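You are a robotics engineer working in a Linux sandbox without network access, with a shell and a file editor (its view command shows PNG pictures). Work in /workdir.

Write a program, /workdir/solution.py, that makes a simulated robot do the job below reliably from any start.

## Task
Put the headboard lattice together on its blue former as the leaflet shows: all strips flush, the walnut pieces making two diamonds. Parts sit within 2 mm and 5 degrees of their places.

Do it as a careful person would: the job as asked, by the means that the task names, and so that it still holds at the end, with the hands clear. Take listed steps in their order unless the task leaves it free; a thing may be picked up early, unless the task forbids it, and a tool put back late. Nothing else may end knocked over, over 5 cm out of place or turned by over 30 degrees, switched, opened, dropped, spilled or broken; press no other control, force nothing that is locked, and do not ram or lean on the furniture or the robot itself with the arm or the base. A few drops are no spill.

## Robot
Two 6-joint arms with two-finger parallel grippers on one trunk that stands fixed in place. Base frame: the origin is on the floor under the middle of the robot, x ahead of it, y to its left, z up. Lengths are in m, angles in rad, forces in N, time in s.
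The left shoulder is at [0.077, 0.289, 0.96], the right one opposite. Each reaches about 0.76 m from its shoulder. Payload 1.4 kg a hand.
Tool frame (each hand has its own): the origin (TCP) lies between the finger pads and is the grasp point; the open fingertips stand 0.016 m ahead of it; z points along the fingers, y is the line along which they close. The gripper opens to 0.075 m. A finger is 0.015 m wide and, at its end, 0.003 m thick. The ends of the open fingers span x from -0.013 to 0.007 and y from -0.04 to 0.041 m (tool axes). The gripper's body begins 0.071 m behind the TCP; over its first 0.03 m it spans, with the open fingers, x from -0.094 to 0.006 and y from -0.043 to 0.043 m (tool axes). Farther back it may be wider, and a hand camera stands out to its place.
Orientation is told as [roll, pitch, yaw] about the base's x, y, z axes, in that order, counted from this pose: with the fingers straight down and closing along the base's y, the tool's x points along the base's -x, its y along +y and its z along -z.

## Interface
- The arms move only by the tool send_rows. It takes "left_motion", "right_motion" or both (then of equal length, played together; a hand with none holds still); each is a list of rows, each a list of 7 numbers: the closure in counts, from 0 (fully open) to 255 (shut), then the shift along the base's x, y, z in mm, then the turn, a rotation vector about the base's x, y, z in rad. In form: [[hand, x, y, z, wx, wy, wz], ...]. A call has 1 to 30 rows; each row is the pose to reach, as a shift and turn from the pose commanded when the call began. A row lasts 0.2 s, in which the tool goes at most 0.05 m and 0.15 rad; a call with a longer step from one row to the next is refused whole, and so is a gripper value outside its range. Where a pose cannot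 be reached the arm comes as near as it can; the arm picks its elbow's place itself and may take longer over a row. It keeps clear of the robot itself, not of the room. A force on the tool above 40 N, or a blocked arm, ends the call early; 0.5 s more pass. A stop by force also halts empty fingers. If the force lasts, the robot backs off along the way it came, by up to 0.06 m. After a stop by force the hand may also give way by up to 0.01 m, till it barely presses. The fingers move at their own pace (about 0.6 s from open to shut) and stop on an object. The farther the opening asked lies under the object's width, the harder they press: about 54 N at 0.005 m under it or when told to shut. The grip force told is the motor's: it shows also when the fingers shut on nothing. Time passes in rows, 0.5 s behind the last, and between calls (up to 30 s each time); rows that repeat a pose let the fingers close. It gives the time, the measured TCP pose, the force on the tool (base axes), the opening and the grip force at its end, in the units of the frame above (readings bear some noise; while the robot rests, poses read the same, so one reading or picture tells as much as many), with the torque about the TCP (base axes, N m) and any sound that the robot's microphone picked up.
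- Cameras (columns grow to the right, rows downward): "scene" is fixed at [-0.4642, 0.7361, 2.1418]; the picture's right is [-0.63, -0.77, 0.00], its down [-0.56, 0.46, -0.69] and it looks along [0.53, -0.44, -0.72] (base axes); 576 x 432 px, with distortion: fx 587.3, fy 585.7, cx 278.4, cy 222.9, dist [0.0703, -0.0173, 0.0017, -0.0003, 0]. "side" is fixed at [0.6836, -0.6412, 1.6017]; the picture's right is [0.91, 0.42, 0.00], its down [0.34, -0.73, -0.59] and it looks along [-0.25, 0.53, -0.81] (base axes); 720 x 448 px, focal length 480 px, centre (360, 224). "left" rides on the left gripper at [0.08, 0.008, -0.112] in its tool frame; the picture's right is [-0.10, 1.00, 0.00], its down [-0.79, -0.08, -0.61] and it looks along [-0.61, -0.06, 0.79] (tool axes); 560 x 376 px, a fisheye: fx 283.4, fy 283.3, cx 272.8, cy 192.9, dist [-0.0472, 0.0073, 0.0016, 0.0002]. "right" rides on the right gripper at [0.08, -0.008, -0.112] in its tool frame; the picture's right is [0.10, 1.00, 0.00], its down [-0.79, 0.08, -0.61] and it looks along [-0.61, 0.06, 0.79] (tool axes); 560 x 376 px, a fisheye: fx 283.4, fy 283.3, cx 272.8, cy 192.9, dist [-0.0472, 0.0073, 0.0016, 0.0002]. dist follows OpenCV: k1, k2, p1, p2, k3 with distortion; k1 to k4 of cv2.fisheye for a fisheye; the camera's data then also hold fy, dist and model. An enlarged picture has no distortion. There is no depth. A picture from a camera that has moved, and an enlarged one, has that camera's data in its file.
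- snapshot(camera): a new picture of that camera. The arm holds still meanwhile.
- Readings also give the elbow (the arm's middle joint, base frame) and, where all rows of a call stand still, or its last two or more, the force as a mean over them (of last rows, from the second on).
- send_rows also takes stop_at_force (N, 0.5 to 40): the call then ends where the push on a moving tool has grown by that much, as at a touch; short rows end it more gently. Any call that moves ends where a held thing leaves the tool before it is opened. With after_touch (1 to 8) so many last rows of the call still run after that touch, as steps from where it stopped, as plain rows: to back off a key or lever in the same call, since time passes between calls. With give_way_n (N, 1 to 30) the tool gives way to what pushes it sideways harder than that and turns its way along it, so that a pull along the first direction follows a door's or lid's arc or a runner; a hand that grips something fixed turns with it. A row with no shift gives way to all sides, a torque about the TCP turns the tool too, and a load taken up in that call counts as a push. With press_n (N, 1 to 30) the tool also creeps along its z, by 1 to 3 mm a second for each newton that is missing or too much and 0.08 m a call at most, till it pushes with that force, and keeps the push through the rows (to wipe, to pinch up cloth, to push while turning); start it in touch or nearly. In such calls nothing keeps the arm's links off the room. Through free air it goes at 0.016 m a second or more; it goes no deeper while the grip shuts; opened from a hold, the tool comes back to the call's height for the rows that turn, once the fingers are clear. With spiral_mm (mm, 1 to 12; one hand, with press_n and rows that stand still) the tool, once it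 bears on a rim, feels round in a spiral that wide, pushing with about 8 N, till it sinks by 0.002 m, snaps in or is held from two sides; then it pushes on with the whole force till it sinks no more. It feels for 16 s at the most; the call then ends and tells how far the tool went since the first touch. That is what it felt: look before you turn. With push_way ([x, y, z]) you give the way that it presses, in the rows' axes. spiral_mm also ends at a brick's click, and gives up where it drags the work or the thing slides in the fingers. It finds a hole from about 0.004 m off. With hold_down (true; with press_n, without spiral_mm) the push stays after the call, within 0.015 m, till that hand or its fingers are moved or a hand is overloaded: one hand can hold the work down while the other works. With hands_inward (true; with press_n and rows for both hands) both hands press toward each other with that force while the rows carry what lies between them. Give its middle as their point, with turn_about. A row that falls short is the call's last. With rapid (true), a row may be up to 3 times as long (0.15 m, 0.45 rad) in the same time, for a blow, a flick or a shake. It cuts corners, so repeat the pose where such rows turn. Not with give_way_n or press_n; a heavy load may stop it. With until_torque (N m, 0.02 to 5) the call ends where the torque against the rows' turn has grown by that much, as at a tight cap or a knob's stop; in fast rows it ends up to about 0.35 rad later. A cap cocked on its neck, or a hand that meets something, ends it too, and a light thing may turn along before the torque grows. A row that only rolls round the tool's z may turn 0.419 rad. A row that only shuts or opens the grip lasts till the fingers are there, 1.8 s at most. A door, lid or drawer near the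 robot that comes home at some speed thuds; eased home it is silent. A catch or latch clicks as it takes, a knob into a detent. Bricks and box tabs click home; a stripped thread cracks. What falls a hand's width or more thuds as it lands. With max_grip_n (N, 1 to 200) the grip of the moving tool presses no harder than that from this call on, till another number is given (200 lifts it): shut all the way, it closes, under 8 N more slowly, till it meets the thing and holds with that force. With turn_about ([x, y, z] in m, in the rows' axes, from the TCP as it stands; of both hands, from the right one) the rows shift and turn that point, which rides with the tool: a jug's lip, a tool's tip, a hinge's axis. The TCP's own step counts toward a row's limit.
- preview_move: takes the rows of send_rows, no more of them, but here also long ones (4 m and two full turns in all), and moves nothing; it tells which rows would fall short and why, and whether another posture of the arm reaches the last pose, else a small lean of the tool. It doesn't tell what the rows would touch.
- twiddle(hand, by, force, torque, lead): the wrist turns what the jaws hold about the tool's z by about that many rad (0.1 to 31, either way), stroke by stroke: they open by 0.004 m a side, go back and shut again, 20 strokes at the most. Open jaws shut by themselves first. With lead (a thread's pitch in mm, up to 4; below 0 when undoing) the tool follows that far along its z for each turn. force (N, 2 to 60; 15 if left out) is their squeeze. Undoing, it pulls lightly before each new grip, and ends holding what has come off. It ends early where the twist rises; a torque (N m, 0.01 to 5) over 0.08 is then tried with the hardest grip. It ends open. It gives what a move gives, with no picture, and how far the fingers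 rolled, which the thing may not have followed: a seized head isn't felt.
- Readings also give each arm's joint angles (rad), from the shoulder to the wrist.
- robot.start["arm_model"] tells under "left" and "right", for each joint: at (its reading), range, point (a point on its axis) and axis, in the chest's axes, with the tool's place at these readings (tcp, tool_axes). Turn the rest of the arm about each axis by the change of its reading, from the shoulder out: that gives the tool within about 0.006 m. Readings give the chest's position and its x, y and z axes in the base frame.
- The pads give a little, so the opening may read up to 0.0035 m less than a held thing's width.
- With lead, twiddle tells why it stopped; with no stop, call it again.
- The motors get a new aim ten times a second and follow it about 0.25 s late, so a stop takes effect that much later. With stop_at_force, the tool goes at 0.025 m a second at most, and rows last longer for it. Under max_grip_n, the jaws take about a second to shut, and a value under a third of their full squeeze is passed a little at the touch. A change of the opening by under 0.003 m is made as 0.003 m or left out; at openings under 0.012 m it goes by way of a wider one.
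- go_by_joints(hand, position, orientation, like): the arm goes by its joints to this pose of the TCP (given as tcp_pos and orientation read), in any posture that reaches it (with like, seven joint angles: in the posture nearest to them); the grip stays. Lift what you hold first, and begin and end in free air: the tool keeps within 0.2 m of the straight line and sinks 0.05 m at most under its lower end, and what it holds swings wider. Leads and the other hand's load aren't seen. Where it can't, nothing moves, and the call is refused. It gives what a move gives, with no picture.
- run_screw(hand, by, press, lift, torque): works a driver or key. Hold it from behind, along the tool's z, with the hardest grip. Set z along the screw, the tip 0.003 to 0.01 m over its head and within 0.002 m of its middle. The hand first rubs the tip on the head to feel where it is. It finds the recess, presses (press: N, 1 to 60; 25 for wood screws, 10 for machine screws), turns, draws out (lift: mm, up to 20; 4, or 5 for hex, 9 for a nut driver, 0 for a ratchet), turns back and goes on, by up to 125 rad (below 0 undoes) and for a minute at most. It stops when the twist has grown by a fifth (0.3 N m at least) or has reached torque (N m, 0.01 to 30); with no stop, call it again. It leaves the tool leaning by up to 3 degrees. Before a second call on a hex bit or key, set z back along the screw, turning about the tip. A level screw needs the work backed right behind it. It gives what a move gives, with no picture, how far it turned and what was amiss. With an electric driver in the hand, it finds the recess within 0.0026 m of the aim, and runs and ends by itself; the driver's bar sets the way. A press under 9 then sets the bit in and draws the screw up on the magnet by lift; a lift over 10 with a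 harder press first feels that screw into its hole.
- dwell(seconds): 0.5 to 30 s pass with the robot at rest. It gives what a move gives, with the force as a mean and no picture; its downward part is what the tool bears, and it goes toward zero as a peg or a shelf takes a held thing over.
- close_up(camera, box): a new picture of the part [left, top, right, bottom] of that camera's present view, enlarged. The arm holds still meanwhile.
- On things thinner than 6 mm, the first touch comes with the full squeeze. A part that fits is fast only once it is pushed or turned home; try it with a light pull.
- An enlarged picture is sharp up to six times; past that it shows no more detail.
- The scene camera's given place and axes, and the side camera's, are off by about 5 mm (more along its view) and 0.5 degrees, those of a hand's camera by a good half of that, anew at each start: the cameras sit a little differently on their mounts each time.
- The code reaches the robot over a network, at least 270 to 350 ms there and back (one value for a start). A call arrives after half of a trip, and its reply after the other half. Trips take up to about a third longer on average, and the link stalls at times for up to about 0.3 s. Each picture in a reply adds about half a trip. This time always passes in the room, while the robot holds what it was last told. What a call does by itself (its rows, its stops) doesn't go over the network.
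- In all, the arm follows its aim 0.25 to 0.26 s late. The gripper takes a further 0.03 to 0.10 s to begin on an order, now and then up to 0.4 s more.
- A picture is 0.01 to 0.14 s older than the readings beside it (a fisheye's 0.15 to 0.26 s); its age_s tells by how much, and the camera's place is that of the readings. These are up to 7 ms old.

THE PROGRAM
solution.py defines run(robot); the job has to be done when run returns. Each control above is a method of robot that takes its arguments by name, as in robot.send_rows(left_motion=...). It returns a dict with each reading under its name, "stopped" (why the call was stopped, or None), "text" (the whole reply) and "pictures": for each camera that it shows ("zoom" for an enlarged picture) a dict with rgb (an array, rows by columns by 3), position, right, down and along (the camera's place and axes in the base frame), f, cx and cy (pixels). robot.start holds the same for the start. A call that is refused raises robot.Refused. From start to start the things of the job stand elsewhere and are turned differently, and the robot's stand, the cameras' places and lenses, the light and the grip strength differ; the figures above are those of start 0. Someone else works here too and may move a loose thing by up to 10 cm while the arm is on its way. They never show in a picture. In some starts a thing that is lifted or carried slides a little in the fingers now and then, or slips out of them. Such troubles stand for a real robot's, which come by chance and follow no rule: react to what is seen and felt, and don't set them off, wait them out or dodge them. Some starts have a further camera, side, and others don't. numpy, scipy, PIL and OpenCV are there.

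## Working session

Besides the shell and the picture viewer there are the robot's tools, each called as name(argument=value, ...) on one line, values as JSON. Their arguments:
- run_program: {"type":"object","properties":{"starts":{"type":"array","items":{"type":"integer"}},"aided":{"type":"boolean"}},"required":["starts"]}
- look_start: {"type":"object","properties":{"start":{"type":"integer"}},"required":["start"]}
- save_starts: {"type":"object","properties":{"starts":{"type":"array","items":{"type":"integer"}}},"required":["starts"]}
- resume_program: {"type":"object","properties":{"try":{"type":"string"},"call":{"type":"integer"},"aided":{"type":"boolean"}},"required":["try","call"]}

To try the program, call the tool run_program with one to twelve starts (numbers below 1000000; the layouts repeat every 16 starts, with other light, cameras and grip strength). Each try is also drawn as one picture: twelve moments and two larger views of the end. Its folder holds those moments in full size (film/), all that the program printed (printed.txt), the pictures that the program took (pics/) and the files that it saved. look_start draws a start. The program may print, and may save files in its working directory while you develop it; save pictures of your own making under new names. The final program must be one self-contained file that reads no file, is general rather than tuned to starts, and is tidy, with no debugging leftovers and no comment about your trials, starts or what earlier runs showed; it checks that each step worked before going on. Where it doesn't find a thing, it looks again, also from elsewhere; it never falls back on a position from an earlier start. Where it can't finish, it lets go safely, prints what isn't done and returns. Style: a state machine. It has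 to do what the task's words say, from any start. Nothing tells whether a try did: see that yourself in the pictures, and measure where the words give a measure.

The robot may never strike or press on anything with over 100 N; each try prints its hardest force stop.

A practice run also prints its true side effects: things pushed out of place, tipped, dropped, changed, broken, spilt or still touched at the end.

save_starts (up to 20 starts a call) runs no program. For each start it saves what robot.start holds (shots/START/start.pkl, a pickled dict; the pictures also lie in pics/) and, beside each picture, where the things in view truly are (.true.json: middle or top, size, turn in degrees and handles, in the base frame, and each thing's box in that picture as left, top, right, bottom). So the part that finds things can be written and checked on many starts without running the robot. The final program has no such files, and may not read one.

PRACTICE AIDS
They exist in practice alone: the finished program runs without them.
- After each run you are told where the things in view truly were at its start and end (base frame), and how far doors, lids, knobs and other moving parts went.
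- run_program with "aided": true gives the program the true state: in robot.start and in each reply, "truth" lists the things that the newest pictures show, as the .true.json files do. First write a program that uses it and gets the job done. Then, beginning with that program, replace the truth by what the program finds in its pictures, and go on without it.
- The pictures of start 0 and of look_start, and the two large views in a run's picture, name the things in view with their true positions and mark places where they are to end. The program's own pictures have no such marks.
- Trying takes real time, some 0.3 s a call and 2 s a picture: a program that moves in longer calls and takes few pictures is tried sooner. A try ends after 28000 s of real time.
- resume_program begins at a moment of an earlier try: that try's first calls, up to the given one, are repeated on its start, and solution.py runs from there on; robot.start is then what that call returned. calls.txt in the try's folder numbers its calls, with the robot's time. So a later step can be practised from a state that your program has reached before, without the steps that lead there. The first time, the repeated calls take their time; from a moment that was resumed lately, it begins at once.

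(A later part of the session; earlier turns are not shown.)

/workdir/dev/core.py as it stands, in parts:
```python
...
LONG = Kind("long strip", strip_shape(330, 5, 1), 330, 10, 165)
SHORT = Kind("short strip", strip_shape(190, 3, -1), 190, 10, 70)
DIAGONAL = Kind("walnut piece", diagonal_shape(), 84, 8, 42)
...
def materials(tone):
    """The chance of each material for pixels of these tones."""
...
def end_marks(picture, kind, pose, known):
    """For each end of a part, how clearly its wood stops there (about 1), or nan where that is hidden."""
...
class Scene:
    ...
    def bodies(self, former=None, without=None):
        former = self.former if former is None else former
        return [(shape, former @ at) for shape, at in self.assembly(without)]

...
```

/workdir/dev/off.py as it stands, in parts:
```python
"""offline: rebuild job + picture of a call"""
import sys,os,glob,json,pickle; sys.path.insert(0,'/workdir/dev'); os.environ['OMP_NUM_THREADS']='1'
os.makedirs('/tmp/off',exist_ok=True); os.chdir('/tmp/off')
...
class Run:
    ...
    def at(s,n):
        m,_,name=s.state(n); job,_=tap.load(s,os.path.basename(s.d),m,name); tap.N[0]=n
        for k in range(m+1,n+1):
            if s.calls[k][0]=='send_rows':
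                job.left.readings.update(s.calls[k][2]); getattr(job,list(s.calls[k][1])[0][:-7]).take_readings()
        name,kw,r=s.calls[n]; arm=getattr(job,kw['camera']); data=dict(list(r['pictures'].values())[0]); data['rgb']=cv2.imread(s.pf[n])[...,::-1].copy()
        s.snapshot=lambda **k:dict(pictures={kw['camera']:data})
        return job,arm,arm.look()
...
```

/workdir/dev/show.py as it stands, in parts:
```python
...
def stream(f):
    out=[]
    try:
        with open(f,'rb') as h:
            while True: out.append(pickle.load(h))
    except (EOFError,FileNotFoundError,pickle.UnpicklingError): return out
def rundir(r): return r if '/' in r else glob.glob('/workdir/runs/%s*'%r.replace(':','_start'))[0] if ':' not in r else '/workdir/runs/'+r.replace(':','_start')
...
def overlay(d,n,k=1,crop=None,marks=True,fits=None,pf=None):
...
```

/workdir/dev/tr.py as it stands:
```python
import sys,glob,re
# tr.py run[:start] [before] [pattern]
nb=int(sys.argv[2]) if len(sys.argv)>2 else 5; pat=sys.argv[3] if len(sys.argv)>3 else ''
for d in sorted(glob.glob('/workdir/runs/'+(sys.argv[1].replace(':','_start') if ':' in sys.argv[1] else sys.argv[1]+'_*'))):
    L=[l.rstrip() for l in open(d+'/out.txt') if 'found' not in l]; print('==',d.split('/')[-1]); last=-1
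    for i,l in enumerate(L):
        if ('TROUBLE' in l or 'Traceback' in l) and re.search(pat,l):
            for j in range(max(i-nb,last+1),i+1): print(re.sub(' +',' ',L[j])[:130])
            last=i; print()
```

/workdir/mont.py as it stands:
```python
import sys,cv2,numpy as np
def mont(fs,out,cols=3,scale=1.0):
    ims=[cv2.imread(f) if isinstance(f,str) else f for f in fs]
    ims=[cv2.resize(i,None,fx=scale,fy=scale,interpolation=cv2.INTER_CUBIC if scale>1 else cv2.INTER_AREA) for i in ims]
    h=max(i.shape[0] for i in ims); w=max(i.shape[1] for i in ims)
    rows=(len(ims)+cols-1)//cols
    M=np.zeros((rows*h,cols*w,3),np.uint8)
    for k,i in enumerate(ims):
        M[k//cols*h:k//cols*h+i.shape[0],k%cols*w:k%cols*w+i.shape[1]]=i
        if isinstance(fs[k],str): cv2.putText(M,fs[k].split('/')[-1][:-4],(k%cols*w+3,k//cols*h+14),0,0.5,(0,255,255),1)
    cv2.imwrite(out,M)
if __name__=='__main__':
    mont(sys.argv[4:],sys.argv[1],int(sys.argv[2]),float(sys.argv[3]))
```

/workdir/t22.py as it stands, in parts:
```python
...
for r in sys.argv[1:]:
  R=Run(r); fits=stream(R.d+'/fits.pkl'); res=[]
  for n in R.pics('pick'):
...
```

```bash
cd /workdir && python - <<'EOF'
import sys; sys.path.insert(0,'dev')
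from show import *
ims=[overlay(rundir(r),n,1,marks=1.3) for r,n in (('027:2',181),('027:2',184),('027:2',259),('027:13',228),('027:13',231),('027:4',251))]
mont(ims,'/workdir/v/a.png',3,1.0)
EOF
python dev/tr.py 027 3 "in (pick|inspect|surv|check|route|hand|lay|slide)"
```

```text
== 027_start1
#118 PICK left t299
#120 part q 0.82 -5.0 2.7 2.8 | 2.7 0.3 0.1
#122 part q 0.71 6.2 4.9 -1.9 | 179.9 -0.7 0.3 REJECTED
#122 TROUBLE in pick : the long strip is not where it was

#331 CHOOSE 0.4s short strip [525 183 773 y13 up1.0] along 35 dir [ 0.3 0. -1. ]
#331 PICK left t979
#333 part q 0.03 -0.0 -8.1 -0.1 | -0.0 0.0 0.3 REJECTED
#333 TROUBLE in pick : the short strip is not where it was

#368 CHOOSE 0.4s short strip [523 183 773 y16 up1.0] along 35 dir [ 0.4 0. -0.9]
#368 PICK left t1118
#370 part q 0.03 -10.0 -7.8 -0.4 | -0.0 0.0 0.7 REJECTED
#370 TROUBLE in pick : the short strip is not where it was

#370 RECOVER left t1124
#371 SURVEY left t1127
#411 TROUBLE in survey : no short strip is to be seen

#411 RECOVER right t1271
#411 SURVEY right t1271
#455 TROUBLE in survey : no short strip is to be seen

== 027_start13
#367 INSPECT right t898
#369 place walnut piece at x -35, y -105 [3.2 1. ] q 0.79 0.82
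#371 place walnut piece at x -35, y -105 [3.9 1.6] q 0.70 0.74
#371 TROUBLE in inspect : the walnut piece at x -35, y -105 mm of the former is not in its place

#485 CHOOSE 0.2s walnut piece [518 -466 750 y1 up1.0] along 0 dir [ 0.3 0. -1. ]
#485 PICK right t1168
#487 part q 0.89 2.1 -6.0 -17.2 | -91.2 -2.5 1.2
#487 TROUBLE in pick : the walnut piece lies otherwise than it seemed

#518 part q 0.58 -2.0 2.9 2.1 | -0.3 0.7 0.1
#524 took w 7.0 -0.4 0.0 -0.5 | 0.0 0.0 0.0
#525 REACH row 5 (row 5: the arm is stretched; short by 0.009 m and 0.0 rad)
#525 TROUBLE in pick : the right arm was stopped: out of reach

== 027_start2
#88 PICK right t238
#90 part q 0.87 0.5 0.9 0.9 | -0.9 -0.1 -0.1
#92 part q 0.86 0.0 -0.2 0.3 | -0.4 -0.0 0.0 REJECTED
#92 TROUBLE in pick : the long strip is not where it was

#413 CHOOSE 0.5s walnut piece [258 -387 750 y41 up1.0] along 0 dir [-0.1 0. -1. ]
#413 PICK right t1048
#415 REACH row 15 (row 15: the arm would meet the robot's body; short by 0.004 m and 0.0 rad)
#415 TROUBLE in pick : the right arm was stopped: out of reach

#422 PICK right t1080
#424 part q 0.81 -3.0 0.9 -1.3 | -1.9 1.1 -1.2
#425 REACH row 3 (row 3: the arm would meet the robot's body; short by 0.005 m and 0.017 rad)
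#425 TROUBLE in pick : the right arm was stopped: out of reach

== 027_start4
#437 CHOOSE 0.3s walnut piece [392 -318 747 y35 up1.0] along 0 dir [ 0.1 0. -1. ]
#437 PICK right t1039
#439 part q 0.59 0.4 5.0 -2.4 | 1.0 1.1 -1.0 REJECTED
#439 TROUBLE in pick : the walnut piece is not where it was

#500 PICK right t1214
#503 part q 0.90 -1.5 2.4 -2.1 | -1.5 -0.6 -1.2
#506 part q 0.74 -0.1 1.6 -0.2 | -0.7 -0.3 0.2
#511 TROUBLE in pick : the fingers do not get down beside the walnut piece

#524 CHOOSE 0.3s walnut piece [389 -318 744 y35 up1.0] along 0 dir [ 0.3 0. -0.9]
#524 PICK right t1271
#526 part q 0.70 5.1 3.7 -1.6 | -0.1 -1.1 -0.7 REJECTED
#526 TROUBLE in pick : the walnut piece is not where it was

== 027_start6
#302 INSPECT right t723
#304 place walnut piece at x -35, y -35 [2.8 1. ] q 0.69 0.69
#306 place walnut piece at x -35, y -35 None q 0.49 0.50
#306 TROUBLE in inspect : the walnut piece at x -35, y -35 mm of the former is not in its place

#309 PICK left t744
#311 part q 0.79 -2.2 3.3 -4.9 | 0.2 0.1 -1.0
#314 part q 0.62 0.1 0.3 0.9 | 0.1 -0.6 -0.0 REJECTED
#314 TROUBLE in pick : the walnut piece is not where it was

#388 CHOOSE 0.7s walnut piece [362 -262 745 y-71 up1.0] along 9 dir [ 0.6 0. -0.8]
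#388 PICK left t937
#391 part q 0.54 12.4 -4.8 2.2 | -0.3 0.1 -0.3 REJECTED
#391 TROUBLE in pick : the walnut piece is not where it was

#397 CHOOSE 4.5s walnut piece [360 -263 745 y-71 up1.0] along 9 dir [ 0.6 0. -0.8]
#397 PICK left t971
#400 part q 0.80 7.1 -1.0 6.0 | -1.2 0.3 -0.5 REJECTED
#400 TROUBLE in pick : the walnut piece is not where it was

#420 PICK left t1042
#423 part q 0.72 -12.9 -2.4 0.4 | -0.5 -0.0 -0.1
#425 part q 0.49 2.6 0.3 -3.4 | 0.3 1.6 0.3 REJECTED
#425 TROUBLE in pick : the walnut piece is not where it was

== 027_start9
#243 PICK right t630
#246 part q 0.62 0.8 0.5 3.4 | 1.0 0.3 -0.2
#248 part q 0.76 0.8 -2.0 0.3 | 0.4 0.0 -0.3
#252 TROUBLE in pick : the fingers do not get down beside the short strip

#298 CHOOSE 0.4s short strip [443 678 750 y-89 up1.0] along 35 dir [-0.3 0. -0.9]
#298 PICK left t787
#300 part q 0.05 1.4 1.7 -2.5 | -90.2 0.6 -0.2 REJECTED
#300 TROUBLE in pick : the short strip is not where it was

#379 INSPECT right t1036
#382 place short strip at x 0, y 140 None q 0.00 0.00
#384 place short strip at x 0, y 140 None q 0.06 0.06
#384 TROUBLE in inspect : the short strip at x 0, y 140 mm of the former is not in its place
```

View /workdir/v/a.png

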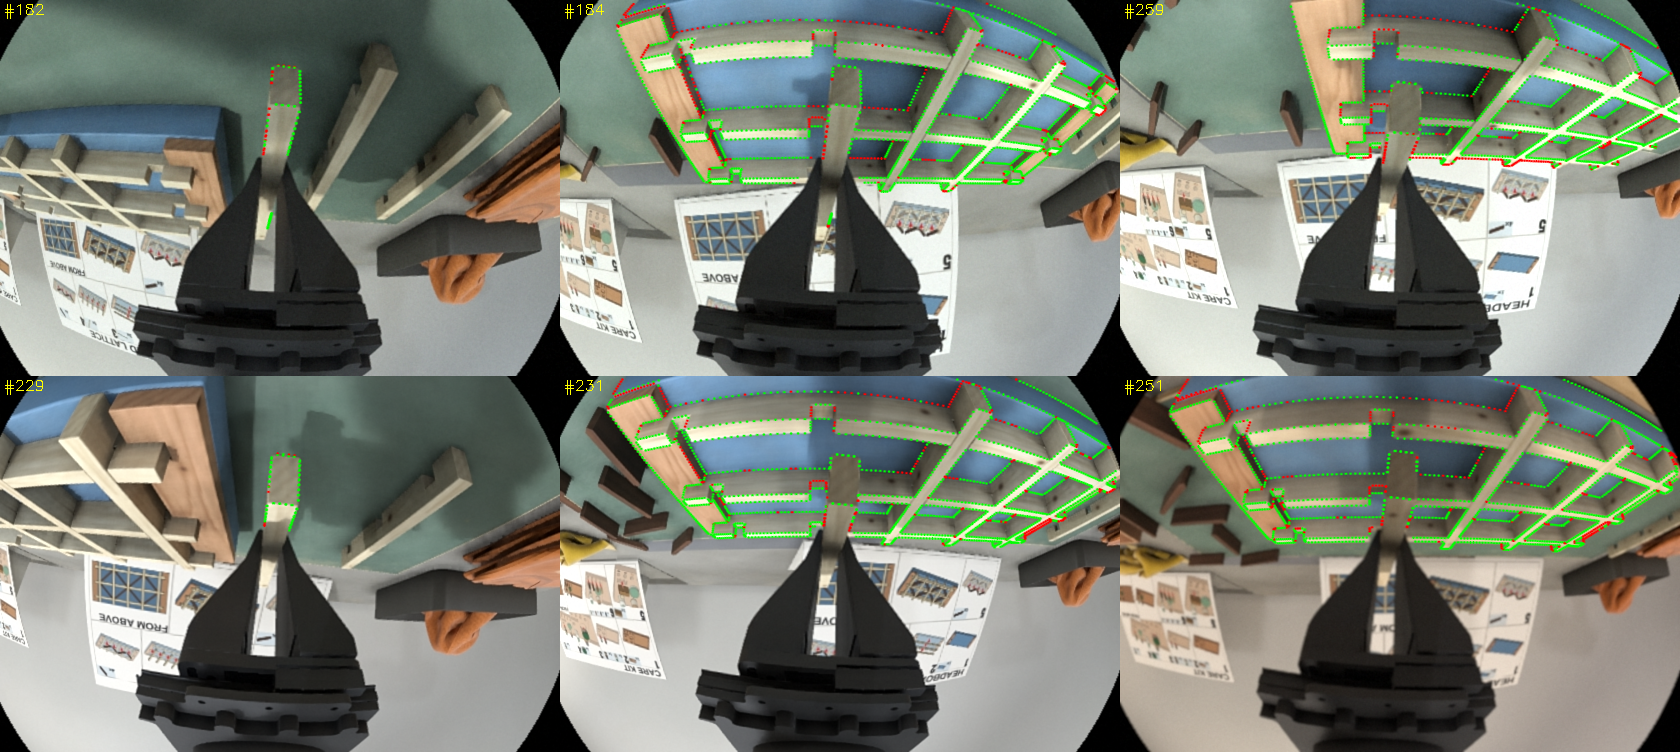

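```bash
cd /workdir && cat > t24.py <<'EOF'
import sys; sys.path.insert(0,'/workdir/dev')
from off import *
from mont import mont
ims=[]; pal=np.array([(128,128,128),(255,100,0),(0,140,255),(200,255,255),(0,40,120),(0,160,0),(0,0,0)],np.uint8)
for a in sys.argv[1:]:
    r,n=a.rsplit(':',1); n=int(n); R=Run(r); fits=[f for f in stream(R.d+'/fits.pkl') if f['n']==n]
    job,arm,pic=R.at(n); im=cv2.cvtColor(pic.rgb,cv2.COLOR_RGB2BGR); f=max([f for f in fits if f['name']!='former'],key=lambda f:f['q'])
    kind={'long':LONG,'short':SHORT,'diag':DIAGONAL}[f['name']]
    print(a,'%.2f'%f['q'],end_marks(pic,kind,f['pose'],job.scene.bodies()))
    for uv,g in zip(f['uv'],f['good']): cv2.circle(im,(int(uv[0]),int(uv[1])),1,(0,255,0) if g>.5 else (0,0,255),-1)
    cv2.putText(im,a,(3,14),0,0.5,(0,255,255),1); m=pal[materials(pic.tone).argmax(-1)]; im[-im.shape[0]//3:,:im.shape[1]//3+1][:im.shape[0]//3,:im.shape[1]//3]=cv2.resize(m,(im.shape[1]//3,im.shape[0]//3))
    ims.append(im)
mont(ims,'/workdir/v/a.png',4,0.75)
EOF
python t24.py 027:1:122 027:2:92 027:4:439 027:4:526 027:6:314 027:6:391 027:6:400 027:6:425 027:13:369 027:13:371 027:6:304 027:6:306
```

```text
027:1:122 0.71 [ 0.4 -0.1]
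027:2:92 0.86 [0.9 0. ]
027:4:439 0.59 [1.  0.1]
027:4:526 0.70 [1. 0.]
027:6:314 0.62 [ 0.9 -0.4]
027:6:391 0.54 [-0.  1.]
027:6:400 0.80 [0. 1.]
027:6:425 0.49 [1.  0.1]
027:13:369 0.82 [0.9 0.7]
027:13:371 0.74 [0.8 0.7]
027:6:304 0.69 [0.4 0.7]
027:6:306 0.50 [0.9 1. ]
```

View /workdir/v/a.png

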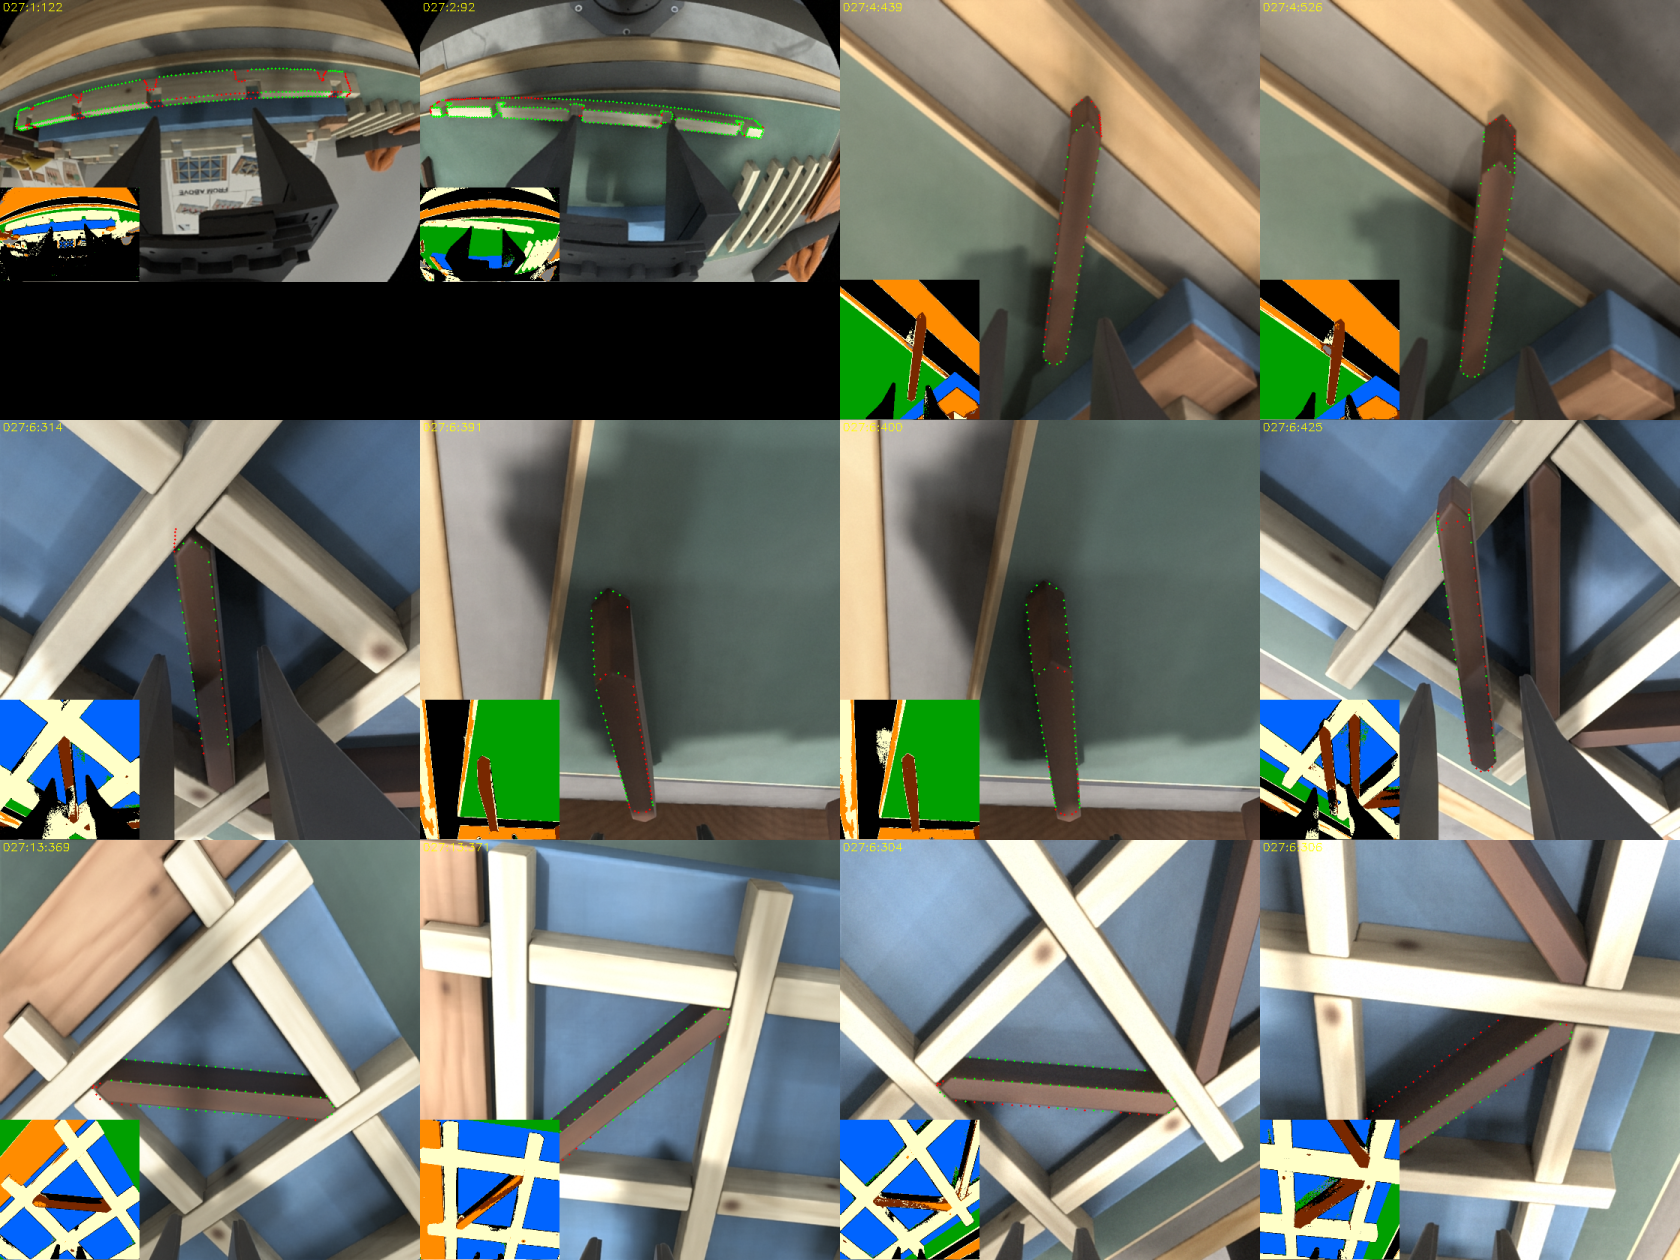

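```bash
cd /workdir && wc -l src/*.py && cat src/a_geom.py src/b_shapes.py
```

```text
  106 src/a_geom.py
  136 src/b_shapes.py
  290 src/c_vision.py
  236 src/d_arm.py
   70 src/e_cal.py
  148 src/f_scene.py
  156 src/g_seat.py
  239 src/h_plan.py
  373 src/i_job.py
 1754 total
import collections
import enum
import functools
import itertools
import types

import cv2
import numpy as np
from scipy.optimize import least_squares
from scipy.spatial import ConvexHull
from scipy.spatial.transform import Rotation

MM = 1e-3
DEG = np.pi / 180
X, Y, Z = np.eye(3)


class Trouble(Exception):
    """A step did not work out."""


# ---------------------------------------------------------------- geometry

def rot(vector):
    return cv2.Rodrigues(np.asarray(vector, float))[0]


def rotvec(matrix):
    return Rotation.from_matrix(matrix).as_rotvec()


def frame(turn=np.eye(3), place=(0, 0, 0)):
    pose = np.eye(4)
    pose[:3, :3], pose[:3, 3] = turn, place
    return pose


def shift(vector):
    return frame(place=vector)


def turn_about(vector, point=(0, 0, 0)):
    turn = rot(vector)
    return frame(turn, point - turn @ point)


def inv(pose):
    return frame(pose[:3, :3].T, -pose[:3, :3].T @ pose[:3, 3])


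def apply(pose, points):
    return np.asarray(points) @ pose[:3, :3].T + pose[:3, 3]


def unit(vectors):
    return vectors / (np.linalg.norm(vectors, axis=-1, keepdims=True) + 1e-12)


def angle_about(axis, start, end):
    """The turn about an axis that brings one direction toward another."""
    return np.arctan2(np.linalg.det([axis, start, end]), start @ end - (axis @ start) * (axis @ end))


def nearest_turn(matrix):
    left, _, right = np.linalg.svd(matrix)
    return left @ right


def gap(pose, goal):
    """The shift and the turn (six numbers) that lead from one pose to another."""
    return np.r_[goal[:3, 3] - pose[:3, 3], rotvec(goal[:3, :3] @ pose[:3, :3].T)]


def moved(pose, step):
    """The pose after such a shift and turn."""
    return frame(rot(step[3:]) @ pose[:3, :3], pose[:3, 3] + step[:3])


def apart(pose, other):
    """How far apart two poses are, with turns counted at a lever of 0.12 m."""
    step = gap(pose, other)
    return max(np.linalg.norm(step[:3]), 0.12 * np.linalg.norm(step[3:]))


def line(start, goal, pace):
    """Poses on the straight way to a goal, at most pace apart."""
    step, count = gap(start, goal), int(np.ceil(apart(start, goal) / pace - 1e-6))
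    return [moved(start, step * (i + 1) / count) for i in range(count)]


def level(place, yaw=0.0):
    return frame(rot(Z * yaw), place)


def yaw_of(pose):
    return np.arctan2(pose[1, 0], pose[0, 0])


def hand_pose(place, yaw=0.0, lean=0.0, roll=0.0):
    """Fingers down at a place, then rolled, leant forward and turned to a heading."""
    return frame(rot(Z * yaw) @ rot(-Y * lean) @ rot(X * roll) @ np.diag([-1.0, 1, -1]), place)


END_FOR_END = (np.eye(4), level((0, 0, 0), np.pi))



# ---------------------------------------------------------------- shapes (sizes in mm)

OTHER, BLUE, COMB, PALE, WALNUT, GREEN, HAND = range(7)
PITCH, NOTCH, HEIGHT = 70, 10.5, 20


class Shape:
    """Convex solids for casting rays at, and points along the edges for fitting."""

    def __init__(self):
        self.faces, self.stuff, self.corners = [], [], np.zeros((0, 3))
        self.points, self.ways = np.zeros((0, 3)), np.zeros((0, 3))

    def solid(self, corners, stuff):
        corners = np.array(corners, float) * MM
        faces = np.unique(ConvexHull(corners).equations.round(7), axis=0)
        self.faces.append(np.resize(faces, (8, 4)))
        self.stuff.append(stuff)
        self.corners = np.vstack([self.corners, corners])

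    def box(self, xs, ys, zs, stuff):
        self.solid(list(itertools.product(xs, ys, zs)), stuff)

    def outline(self, polygon, axis, low, high):
        """Adds the edges of a polygon drawn out along an axis; returns its corners."""
        a, b = (np.insert(np.array(polygon, float), axis, end, 1) for end in (low, high))
        for i in range(len(a)):
            for start, end in ((a[i - 1], a[i]), (b[i - 1], b[i]), (a[i], b[i])):
                length = np.linalg.norm(end - start)
                count = max(1, round((length - 2) / (2 if length < 30 else 3.2)))
                along = 1 + (length - 2) * (np.arange(count) + 0.5) / count
                way = (end - start) / length
                self.points = np.vstack([self.points, (start + along[:, None] * way) * MM])
                self.ways = np.vstack([self.ways, np.tile(way, (count, 1))])
        return np.vstack([a, b])


def teeth(length, notches, width):
    """From where to where the wood stands between evenly spaced notches."""
    middles = (np.arange(notches) - (notches - 1) / 2) * PITCH
    ends = np.r_[-length / 2, np.c_[middles - width / 2, middles + width / 2].ravel(), length / 2]
    return ends.reshape(-1, 2)


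def toothed(spans, root, tip, back):
    """The polygon of a comb-like profile."""
    zigzag = [p for a, b in spans for p in ((a, root), (a, tip), (b, tip), (b, root))]
    return [(spans[-1][1], back), (spans[0][0], back)] + zigzag[1:-1]


def strip_shape(length, notches, side):
    shape, spans, top = Shape(), teeth(length, notches, NOTCH), side * HEIGHT / 2
    shape.box((-length / 2, length / 2), (-5, 5), (-top, 0), PALE)
    for span in spans:
        shape.box(span, (-5, 5), (0, top), PALE)
    shape.outline(toothed(spans, 0, top, -top), 1, -5, 5)
    return shape


def diagonal_shape(length=84, width=8):
    shape, a, b = Shape(), length / 2, width / 2
    polygon = [(a, 0), (a - b, b), (b - a, b), (-a, 0), (b - a, -b), (a - b, -b)]
    shape.solid(shape.outline(polygon, 2, -HEIGHT / 2, HEIGHT / 2), WALNUT)
    return shape


def former_shape():
    """The origin is the middle of the plate's top; the combs lie at both ends of y."""
    shape, spans = Shape(), teeth(187.6, 3, 10.8)
    shape.solid(shape.outline([(-95, -180), (95, -180), (95, 180), (-95, 180)], 2, -24, 0), BLUE)
    for end in (1, -1):
        tip, root, back = end * 150.2, end * 165.5, end * 180
        shape.box((spans[0][0], spans[-1][1]), (root, back), (0, 9), COMB)
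        for span in spans:
            shape.box(span, (tip, root), (0, 9), COMB)
        shape.outline(toothed(spans, root, tip, back), 2, 0, 9)
    return shape


@functools.cache
def hand_shape(opening):
    """A little more than the gripper hides; the origin lies between the fingertips."""
    shape, half = Shape(), opening / MM / 2
    sections = [(1.5, -6.5, 4), (-20, -22.5, 8), (-75, -75, 32)]
    for side, part in itertools.product((1, -1), (sections[:2], sections[1:])):
        shape.solid([(x, side * (half + y), z) for z, back, thick in part
                     for x in (7.5, back) for y in (-1.5, thick)], HAND)
    shape.box((-95, 9), (-60, 60), (-130, -74), HAND)
    return shape


class Kind:
    """A sort of part; its attitudes are the (height, roll) in which it can rest."""

    def __init__(self, name, shape, length, width, bearing):
        self.name, self.shape, self.stuff = name, shape, shape.stuff[0]
        self.length, self.width, self.bearing = length * MM, width * MM, bearing * MM
        self.attitudes = [((width if face % 2 else HEIGHT) * MM, turn_about(-X * face * np.pi / 2))
                          for face in range(2 if self.stuff == WALNUT else 4)]


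LONG = Kind("long strip", strip_shape(330, 5, 1), 330, 10, 165)
SHORT = Kind("short strip", strip_shape(190, 3, -1), 190, 10, 70)
DIAGONAL = Kind("walnut piece", diagonal_shape(), 84, 8, 42)
FORMER = former_shape()


def cast(bodies, rays):
    """Distance, material and surface normal where rays from the origin first meet a body."""
    far = 9.0
    distance, stuff, normal = np.full(len(rays), far), np.zeros(len(rays), int), np.zeros_like(rays)
    for shape, pose in bodies:
        near = np.flatnonzero(pierce_box(shape.corners.min(0), shape.corners.max(0), pose, rays))
        if not len(near):
            continue
        faces = np.array(shape.faces)
        normals = faces[..., :3] @ pose[:3, :3].T
        slope = np.tensordot(rays[near], normals, (1, 2)) + 1e-12
        depth = (normals @ pose[:3, 3] - faces[..., 3]) / slope
        enter, leave = np.where(slope < 0, depth, -far), np.where(slope > 0, depth, far).min(2)
        face, enter = enter.argmax(2), enter.max(2)
        enter = np.where((enter > 0) & (enter < leave), enter, far)
        solid = enter.argmin(1)
        rows = np.flatnonzero(enter.min(1) < distance[near])
        solid, hit = solid[rows], near[rows]
        distance[hit], stuff[hit] = enter[rows, solid], np.array(shape.stuff)[solid]
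        normal[hit] = normals[solid, face[rows, solid]]
    return distance, stuff, normal


def pierce_box(low, high, pose, rays):
    origin, ways = inv(pose)[:3, 3], rays @ pose[:3, :3] + 1e-12
    a, b = (low - origin) / ways, (high - origin) / ways
    return np.minimum(a, b).max(1) <= np.maximum(a, b).min(1)
```

```bash
cd /workdir && cat src/c_vision.py
```

```text
# ---------------------------------------------------------------- vision

# log(red / green) and log(blue / green) of each material
CHROMA = {BLUE: (-0.27, 0.22), COMB: (0.21, -0.21), PALE: (0.02, -0.115),
          WALNUT: (0.19, -0.14), GREEN: (-0.17, -0.05), HAND: (-0.02, 0.02)}
BOARD_BRIGHTNESS = 4.85                   # log(green) to which the exposure is evened out
FISHEYE_FOCAL = 283


class Lens:
    """A hand camera's fisheye, or the plain lens of an enlarged picture."""

    def __init__(self, data):
        self.fisheye = data.get("model") == "fisheye"
        self.focal = np.array([data["f"], data.get("fy", data["f"])])
        self.centre = np.array([data["cx"], data["cy"]]) - 0.5 * self.fisheye
        self.series = np.r_[data["dist"][3::-1], 1] if self.fisheye else None

    def project(self, points):
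        if not self.fisheye:
            return points[..., :2] / np.maximum(points[..., 2:], 1e-6) * self.focal + self.centre
        radius = np.hypot(points[..., 0], points[..., 1]) + 1e-12
        angle = np.arctan2(radius, points[..., 2])
        bent = angle * np.polyval(self.series, angle ** 2)
        return points[..., :2] * (bent / radius)[..., None] * self.focal + self.centre


class Picture:
    """A hand camera's picture, with the camera's pose and what the gripper hides."""

    def __init__(self, rgb, lens, pose, hand, cast_of_light):
        self.rgb, self.lens, self.pose, self.hand = rgb, lens, pose, hand
        self.colour = cv2.GaussianBlur(rgb.astype(np.float32), (0, 0), 0.7)
        red, green, blue = np.moveaxis(np.log(self.colour + 8), 2, 0)
        tone = np.dstack([red - green - cast_of_light[0], blue - green - cast_of_light[1], green])
        glare = np.clip((self.colour[..., :2].min(2, keepdims=True) - 230) / 15, 0, 1)
        tone[..., :2] += glare * (CHROMA[PALE] - tone[..., :2])
        board = tone[np.abs(tone[..., :2] - CHROMA[GREEN]).max(2) < 0.07, 2]
        if len(board) > 0.03 * green.size:
            tone[..., 2] -= np.clip(np.percentile(board, 75) - BOARD_BRIGHTNESS, -0.3, 0.5)
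        self.tone = tone.astype(np.float32)
        lit = cv2.blur(self.colour.max(2), (3, 3)) > 3
        self.lit = cv2.erode(lit.astype(np.uint8), np.ones((7, 7)), borderValue=0)

    def local(self, bodies):
        """Bodies in the camera's frame."""
        return [(shape, inv(self.pose) @ pose) for shape, pose in bodies]

    @staticmethod
    def read(image, pixels):
        flat = pixels.reshape(-1, pixels.shape[-2], 2).astype(np.float32)
        values = cv2.remap(image, flat, None, cv2.INTER_LINEAR, borderMode=cv2.BORDER_REPLICATE)
        return values.reshape(pixels.shape[:-1] + image.shape[2:])

    def in_view(self, points):
        return (points[..., 2] > 0.02) & (self.read(self.lit, self.lens.project(points)) > 0)

    def plan_view(self, points, known=()):
        """The tones at a grid of points, and what the gripper and known bodies show there."""
        points = apply(inv(self.pose), points)
        stuff = cast(self.local([self.hand, *known]), unit(points.reshape(-1, 3)))[1].reshape(points.shape[:-1])
        return self.read(self.tone, self.lens.project(points)), np.where(self.in_view(points), stuff, HAND)


def materials(tone):
    """The chance of each material for pixels of these tones."""
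    score = np.full(tone.shape[:-1] + (7,), -4.5, np.float32)
    for stuff, (red, blue) in CHROMA.items():
        score[..., stuff] = -((tone[..., 0] - red) ** 2 + (tone[..., 1] - blue) ** 2) / (2 * 0.05 ** 2)
    score[..., COMB] -= 6 * np.maximum(4.4 - tone[..., 2], 0)
    score[..., PALE] -= 6 * np.maximum(3.9 - tone[..., 2], 0)
    score[..., WALNUT] -= 8 * np.maximum(tone[..., 2] - 4.6, 0)
    score[..., HAND] -= 10 * np.maximum(tone[..., 2] - 5.3, 0)
    chance = np.exp(score - score.max(-1, keepdims=True))
    return chance / chance.sum(-1, keepdims=True)


class Edges:
    """The points of a model's edges that should show in a picture."""

    def __init__(self, picture, bodies, others, every):
        points = np.vstack([apply(pose, shape.points[::every]) for shape, pose in bodies])
        ways = np.vstack([shape.ways[::every] @ pose[:3, :3].T for shape, pose in bodies])
        keep = picture.in_view(points[None])[0]
        points, ways = points[keep], ways[keep]
        distance = np.linalg.norm(points, axis=1)
        across = np.cross(unit(points), ways)
        pixel = distance / picture.lens.focal[0]
        aside = unit(across) * pixel[:, None]
        before, after = (cast(bodies + others, unit(points + side * aside)) for side in (-1, 1))
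        nearest = np.minimum(before[0], after[0])
        keep = ((nearest > distance - 0.8 * MM - 3 * pixel) & (nearest < distance + 10 * MM)
                & (np.linalg.norm(across, axis=1) > 0.3) & (before[1] != HAND) & (after[1] != HAND)
                & ((before[1] != after[1]) | ((before[2] * after[2]).sum(1) < 0.9)))
        self.points, self.before, self.after = points[keep], before[1][keep], after[1][keep]
        self.brighter = np.round((after[2] - before[2])[keep] @ picture.pose[2, :3])
        self.pixels = picture.lens.project(self.points)
        flow = np.stack([picture.lens.project(self.points + 1e-5 * axis) - self.pixels
                         for axis in np.eye(3)], -1) / 1e-5
        self.along = unit(np.einsum("nij,nj->ni", flow, ways[keep]))
        normal = self.along[:, ::-1] * (-1, 1)
        rate = np.einsum("ni,nij->nj", normal, flow)
        side = np.sign((rate * across[keep]).sum(1))[:, None]
        self.normal, self.rate = normal * side, rate * side

    def search(self, picture, radius):
        """How far off (px) the picture has each edge, and how sure that is."""
        close = radius < 6
        step = 0.5 if close else 1.0
        band = round(np.clip(radius / 3, 2, 5) / step)
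        reach = int(radius / step) + band
        offsets = np.arange(-reach, reach + 1) * step
        lines = self.pixels[:, None] + offsets[:, None] * self.normal[:, None]
        lines = lines + np.multiply.outer((-1.2, 0, 1.2), self.along[:, None])
        chance = materials(picture.read(picture.tone, lines).mean(0))
        chance[..., WALNUT] += chance[..., COMB]
        colour = picture.read(picture.colour, lines).mean(0)
        rows, inner = np.arange(len(colour)), np.arange(band, len(offsets) - band)
        first, second = chance[rows, :, self.before], chance[rows, :, self.after]
        first, second = (np.where(self.before[:, None] == OTHER, 1 - second, first),
                         np.where(self.after[:, None] == OTHER, 1 - first, second))

        def means(values):
            total = np.cumsum(np.pad(values, ((0, 0), (1, 0))), 1) / band
            return total[:, inner] - total[:, inner - band], total[:, inner + band + 1] - total[:, inner + 1]

        change = -np.subtract(*means(second - first)) / 2
        lighter = -np.subtract(*means(np.log(colour[..., 1] + 8))) * self.brighter[:, None]
        crease = np.minimum(*means(first)) * np.where(self.brighter[:, None], np.clip(lighter / 0.4, 0, 1), 0.3 * close)
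        score = np.where((self.before == self.after)[:, None], crease, 0.1 * close + np.clip(change, 0, 1))
        slope = np.linalg.norm(np.gradient(colour, step, axis=1), axis=2)
        peak = (slope[:, inner] >= slope[:, inner - 1]) & (slope[:, inner] > slope[:, inner + 1])
        contrast = np.minimum(slope[:, inner] / (colour[:, inner].mean(2) + 15) / 0.06, 1)
        score = score * contrast * peak * np.exp(-0.5 * (offsets[inner] / radius) ** 2)
        best, score = inner[score.argmax(1)], score.max(1)
        a, b, c = (slope[rows, best + k] for k in (-1, 0, 1))
        found = offsets[best] + step * np.clip((a - c) / (2 * (a - 2 * b + c) - 1e-9), -1, 1)
        return found, np.where(score > 0.06, np.minimum(2 * score, 1), 0)


class Fit:
    """Moves a rigid group of (shape, pose in the group) until its edges lie on the picture's.

    doubt tells how far off the guess may be (shift and turn along the group's own axes),
    radius how far to search at first, in pixels of the fisheye.
    """

    def __init__(self, picture, group, guess, doubt, others=(), radius=12):
        others = picture.local([picture.hand, *others])
        start = pose = inv(picture.pose) @ guess
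        axes = np.kron(np.eye(2), start[:3, :3])
        prior = axes @ np.diag(np.asarray(doubt, float) ** -2) @ axes.T
        self.pose, self.quality, self.count = guess, 0.0, 0
        widest = radius * picture.lens.focal[0] / FISHEYE_FOCAL
        tolerance = 1 if picture.lens.fisheye else np.clip(0.6 * MM * picture.lens.focal[0] / np.linalg.norm(start[:3, 3]), 1.5, 3)
        for radius in np.geomspace(widest, 1 + tolerance, int(np.log(widest) / 0.45) + 1):
            edges = Edges(picture, [(shape, pose @ at) for shape, at in group], others, 2 if radius > 6 else 1)
            if len(edges.points) < 8:
                return
            found, sure = edges.search(picture, radius)
            rates = np.c_[edges.rate, np.cross(edges.points - pose[:3, 3], edges.rate)]
            step = np.zeros(6)
            for scale in np.geomspace(radius, max(0.4, radius / 6), 6):
                weight = sure / (1 + ((rates @ step - found) / scale) ** 2) ** 2 / (2 * scale) ** 2
                self.information = rates.T @ (rates * weight[:, None])
                step = np.linalg.solve(self.information + prior,
                                       rates.T @ (weight * found) - prior @ gap(start, pose))
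            pose = moved(pose, step)
        clear = (edges.before != edges.after) | (edges.brighter != 0)
        self.seen, self.pose = pose, picture.pose @ pose
        self.spread = axes.T @ np.linalg.inv(self.information + prior) @ axes
        good = (sure * (np.abs(rates @ step - found) < tolerance))[clear]
        self.count, self.quality = good.sum(), good.sum() / max(clear.sum(), 8)
        self.pixels, self.good = edges.pixels[clear], good  # DEV


def grid_around(middle, half, cell):
    steps = np.arange(-half, half + cell / 2, cell)
    return np.stack(np.meshgrid(steps, steps, [0.0]), -1)[:, :, 0] + middle


def best_matches(evidence, grid, template, yaws, size, count):
    """The level poses at which template(along, across) agrees best with a plan view."""
    cell = grid[0, 1, 0] - grid[0, 0, 0]
    steps = np.arange(-round(size / cell), round(size / cell) + 1) * cell
    xs, ys = np.meshgrid(steps, steps)
    best, heading = np.full(evidence.shape, -np.inf, np.float32), np.zeros(evidence.shape)
    for yaw in yaws:
        kernel = template(np.abs(xs * np.cos(yaw) + ys * np.sin(yaw)), np.abs(ys * np.cos(yaw) - xs * np.sin(yaw)))
        score = cv2.filter2D(evidence.astype(np.float32), -1, kernel.astype(np.float32), borderType=cv2.BORDER_CONSTANT)
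        heading[score > best] = yaw
        best = np.maximum(best, score)
    matches = []
    for _ in range(count):
        at = np.unravel_index(best.argmax(), best.shape)
        matches.append((float(best[at]), level(grid[at], heading[at])))
        local = np.abs(apply(inv(matches[-1][1]), grid))
        best[(local[..., 0] < 0.7 * size) & (local[..., 1] < 12 * MM)] = -np.inf
    return matches


def spot_former(picture, height):
    """A rough pose of the former, or None."""
    grid = grid_around(np.array([0.5, 0.0, height]), 0.5, 5 * MM)
    tone, stuff = picture.plan_view(grid)

    def template(x, y):
        inside = (x < 0.095) & (y < 0.15)
        return inside / inside.sum()

    evidence = (1.5 * materials(tone)[..., BLUE] - 0.5) * (stuff != HAND)
    score, pose = best_matches(evidence, grid, template, np.arange(-90, 90, 4) * DEG, 0.18, 1)[0]
    return pose if score > 0.3 else None


def spot_parts(picture, kind, middle, half, known):
    """Rough poses of bars of this kind's size and colour within a square."""
    grid = grid_around(middle, half, 2.5 * MM)
    tone, stuff = picture.plan_view(grid, known)
    evidence = materials(tone)[..., kind.stuff] * ~np.isin(stuff, (HAND, COMB, kind.stuff))
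    if kind.stuff == PALE:
        evidence *= np.clip((tone[..., 2] - 4.7) / 0.3, 0, 1)

    def template(along, across):
        bar = (along < kind.length / 2) & (across < 4 * MM)
        flanks = (along < kind.length / 2) & (across > 15 * MM) & (across < 22 * MM)
        beyond = (along > kind.length / 2 + 8 * MM) & (along < kind.length / 2 + 25 * MM) & (across < 4 * MM)
        return bar / bar.sum() - 0.7 * flanks / flanks.sum() - 0.5 * beyond / beyond.sum()

    yaws = np.arange(-np.pi / 2, np.pi / 2, 8 * MM / kind.length)
    matches = best_matches(evidence, grid, template, yaws, kind.length / 2 + 25 * MM, 12)
    return [pose for score, pose in matches if score > 0.2]


def fit_loose(picture, kind, guess, known):
    """Fits a part that may stand on the board or the bench, or lean from one to the other."""
    doubt = (0.01, 0.008, 0.008, 0.05, 0.1, 0.1) if kind is DIAGONAL else (0.01, 0.008, 0.008, 0.03, 0.03, 0.05)
    return Fit(picture, [(kind.shape, np.eye(4))], guess, doubt, known)


def likeliest(fits):
    """The best fit; a part is more likely to stand as it was laid out."""
    return max(fits, key=lambda fit: fit.quality + 0.05 * (fit.pose[2, 2] > 0.7))


def end_marks(picture, kind, pose, known):
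    """For each end of a part, how clearly its wood stops there (about 1), or nan where that is hidden."""
    marks, bodies = [], [*known, (kind.shape, pose)]
    for side in (1, -1):
        points = np.array([[(side * (kind.length / 2 + along * MM), y * MM, z * MM) for y in (-2, 2) for z in (-8, 0, 8)]
                           for along in (-14, -10, -6, 5, 8, 11)])
        tone, stuff = picture.plan_view(apply(pose, points), bodies)
        chance = materials(tone)
        wood = chance[..., kind.stuff] + chance[..., COMB]
        inner, outer = wood[:3][stuff[:3] == kind.stuff], wood[3:][~np.isin(stuff[3:], (HAND, COMB, kind.stuff))]
        marks.append(inner.mean() - outer.mean() if min(len(inner), len(outer)) > 2 else np.nan)
    return np.array(marks)


def find_parts(picture, kind, middle, half, known, rises=(0.0,)):
    """The fits of the whole parts of a kind, in whatever attitude, that lie around a point or on these levels above it."""
    fits, eye, share = [], picture.pose[:3, 3], 0.5 if kind is DIAGONAL else 1
    for spot in spot_parts(picture, kind, middle + Z * (np.mean(rises) + share * HEIGHT * MM), half, known):
        tries = []
        for rise, (height, roll) in itertools.product(rises, kind.attitudes):
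            floor = middle[2] + rise
            place = eye + (spot[:3, 3] - eye) * (floor + share * height - eye[2]) / (spot[2, 3] - eye[2])
            guess = level((*place[:2], floor + height / 2), yaw_of(spot)) @ roll
            tries.append(fit_loose(picture, kind, guess, known))
        best = likeliest(tries)
        fresh = all(np.linalg.norm(gap(fit.pose, best.pose)[:3]) > 0.01 for fit in fits)
        if fresh and best.quality > 0.42 and (end_marks(picture, kind, best.pose, known) > 0.9 - 0.8 * best.quality).all():
            fits.append(best)
    return fits


def spot_fingertip(picture, near):
    """The pixel of a dark fingertip that points up the picture before the blue plate, or None."""
    steps = np.arange(-22, 22, 0.25)
    pixels = np.stack(np.meshgrid(steps, steps), -1) + near
    blue = picture.read(picture.colour, pixels)[..., 2]
    dark, light = np.percentile(blue, (2, 60))
    _, labels = cv2.connectedComponents((blue < dark + 0.4 * (light - dark)).astype(np.uint8))
    rows, columns = np.nonzero(labels == np.bincount(labels[-1][labels[-1] > 0], minlength=2)[1:].argmax() + 1)
    if light < 1.8 * dark or len(rows) < 400 or rows.min() < 8:
        return None
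    top = rows < rows.min() + 12
    return pixels[rows[top], columns[top]].mean(0) if np.ptp(columns[top]) < 40 else None
```

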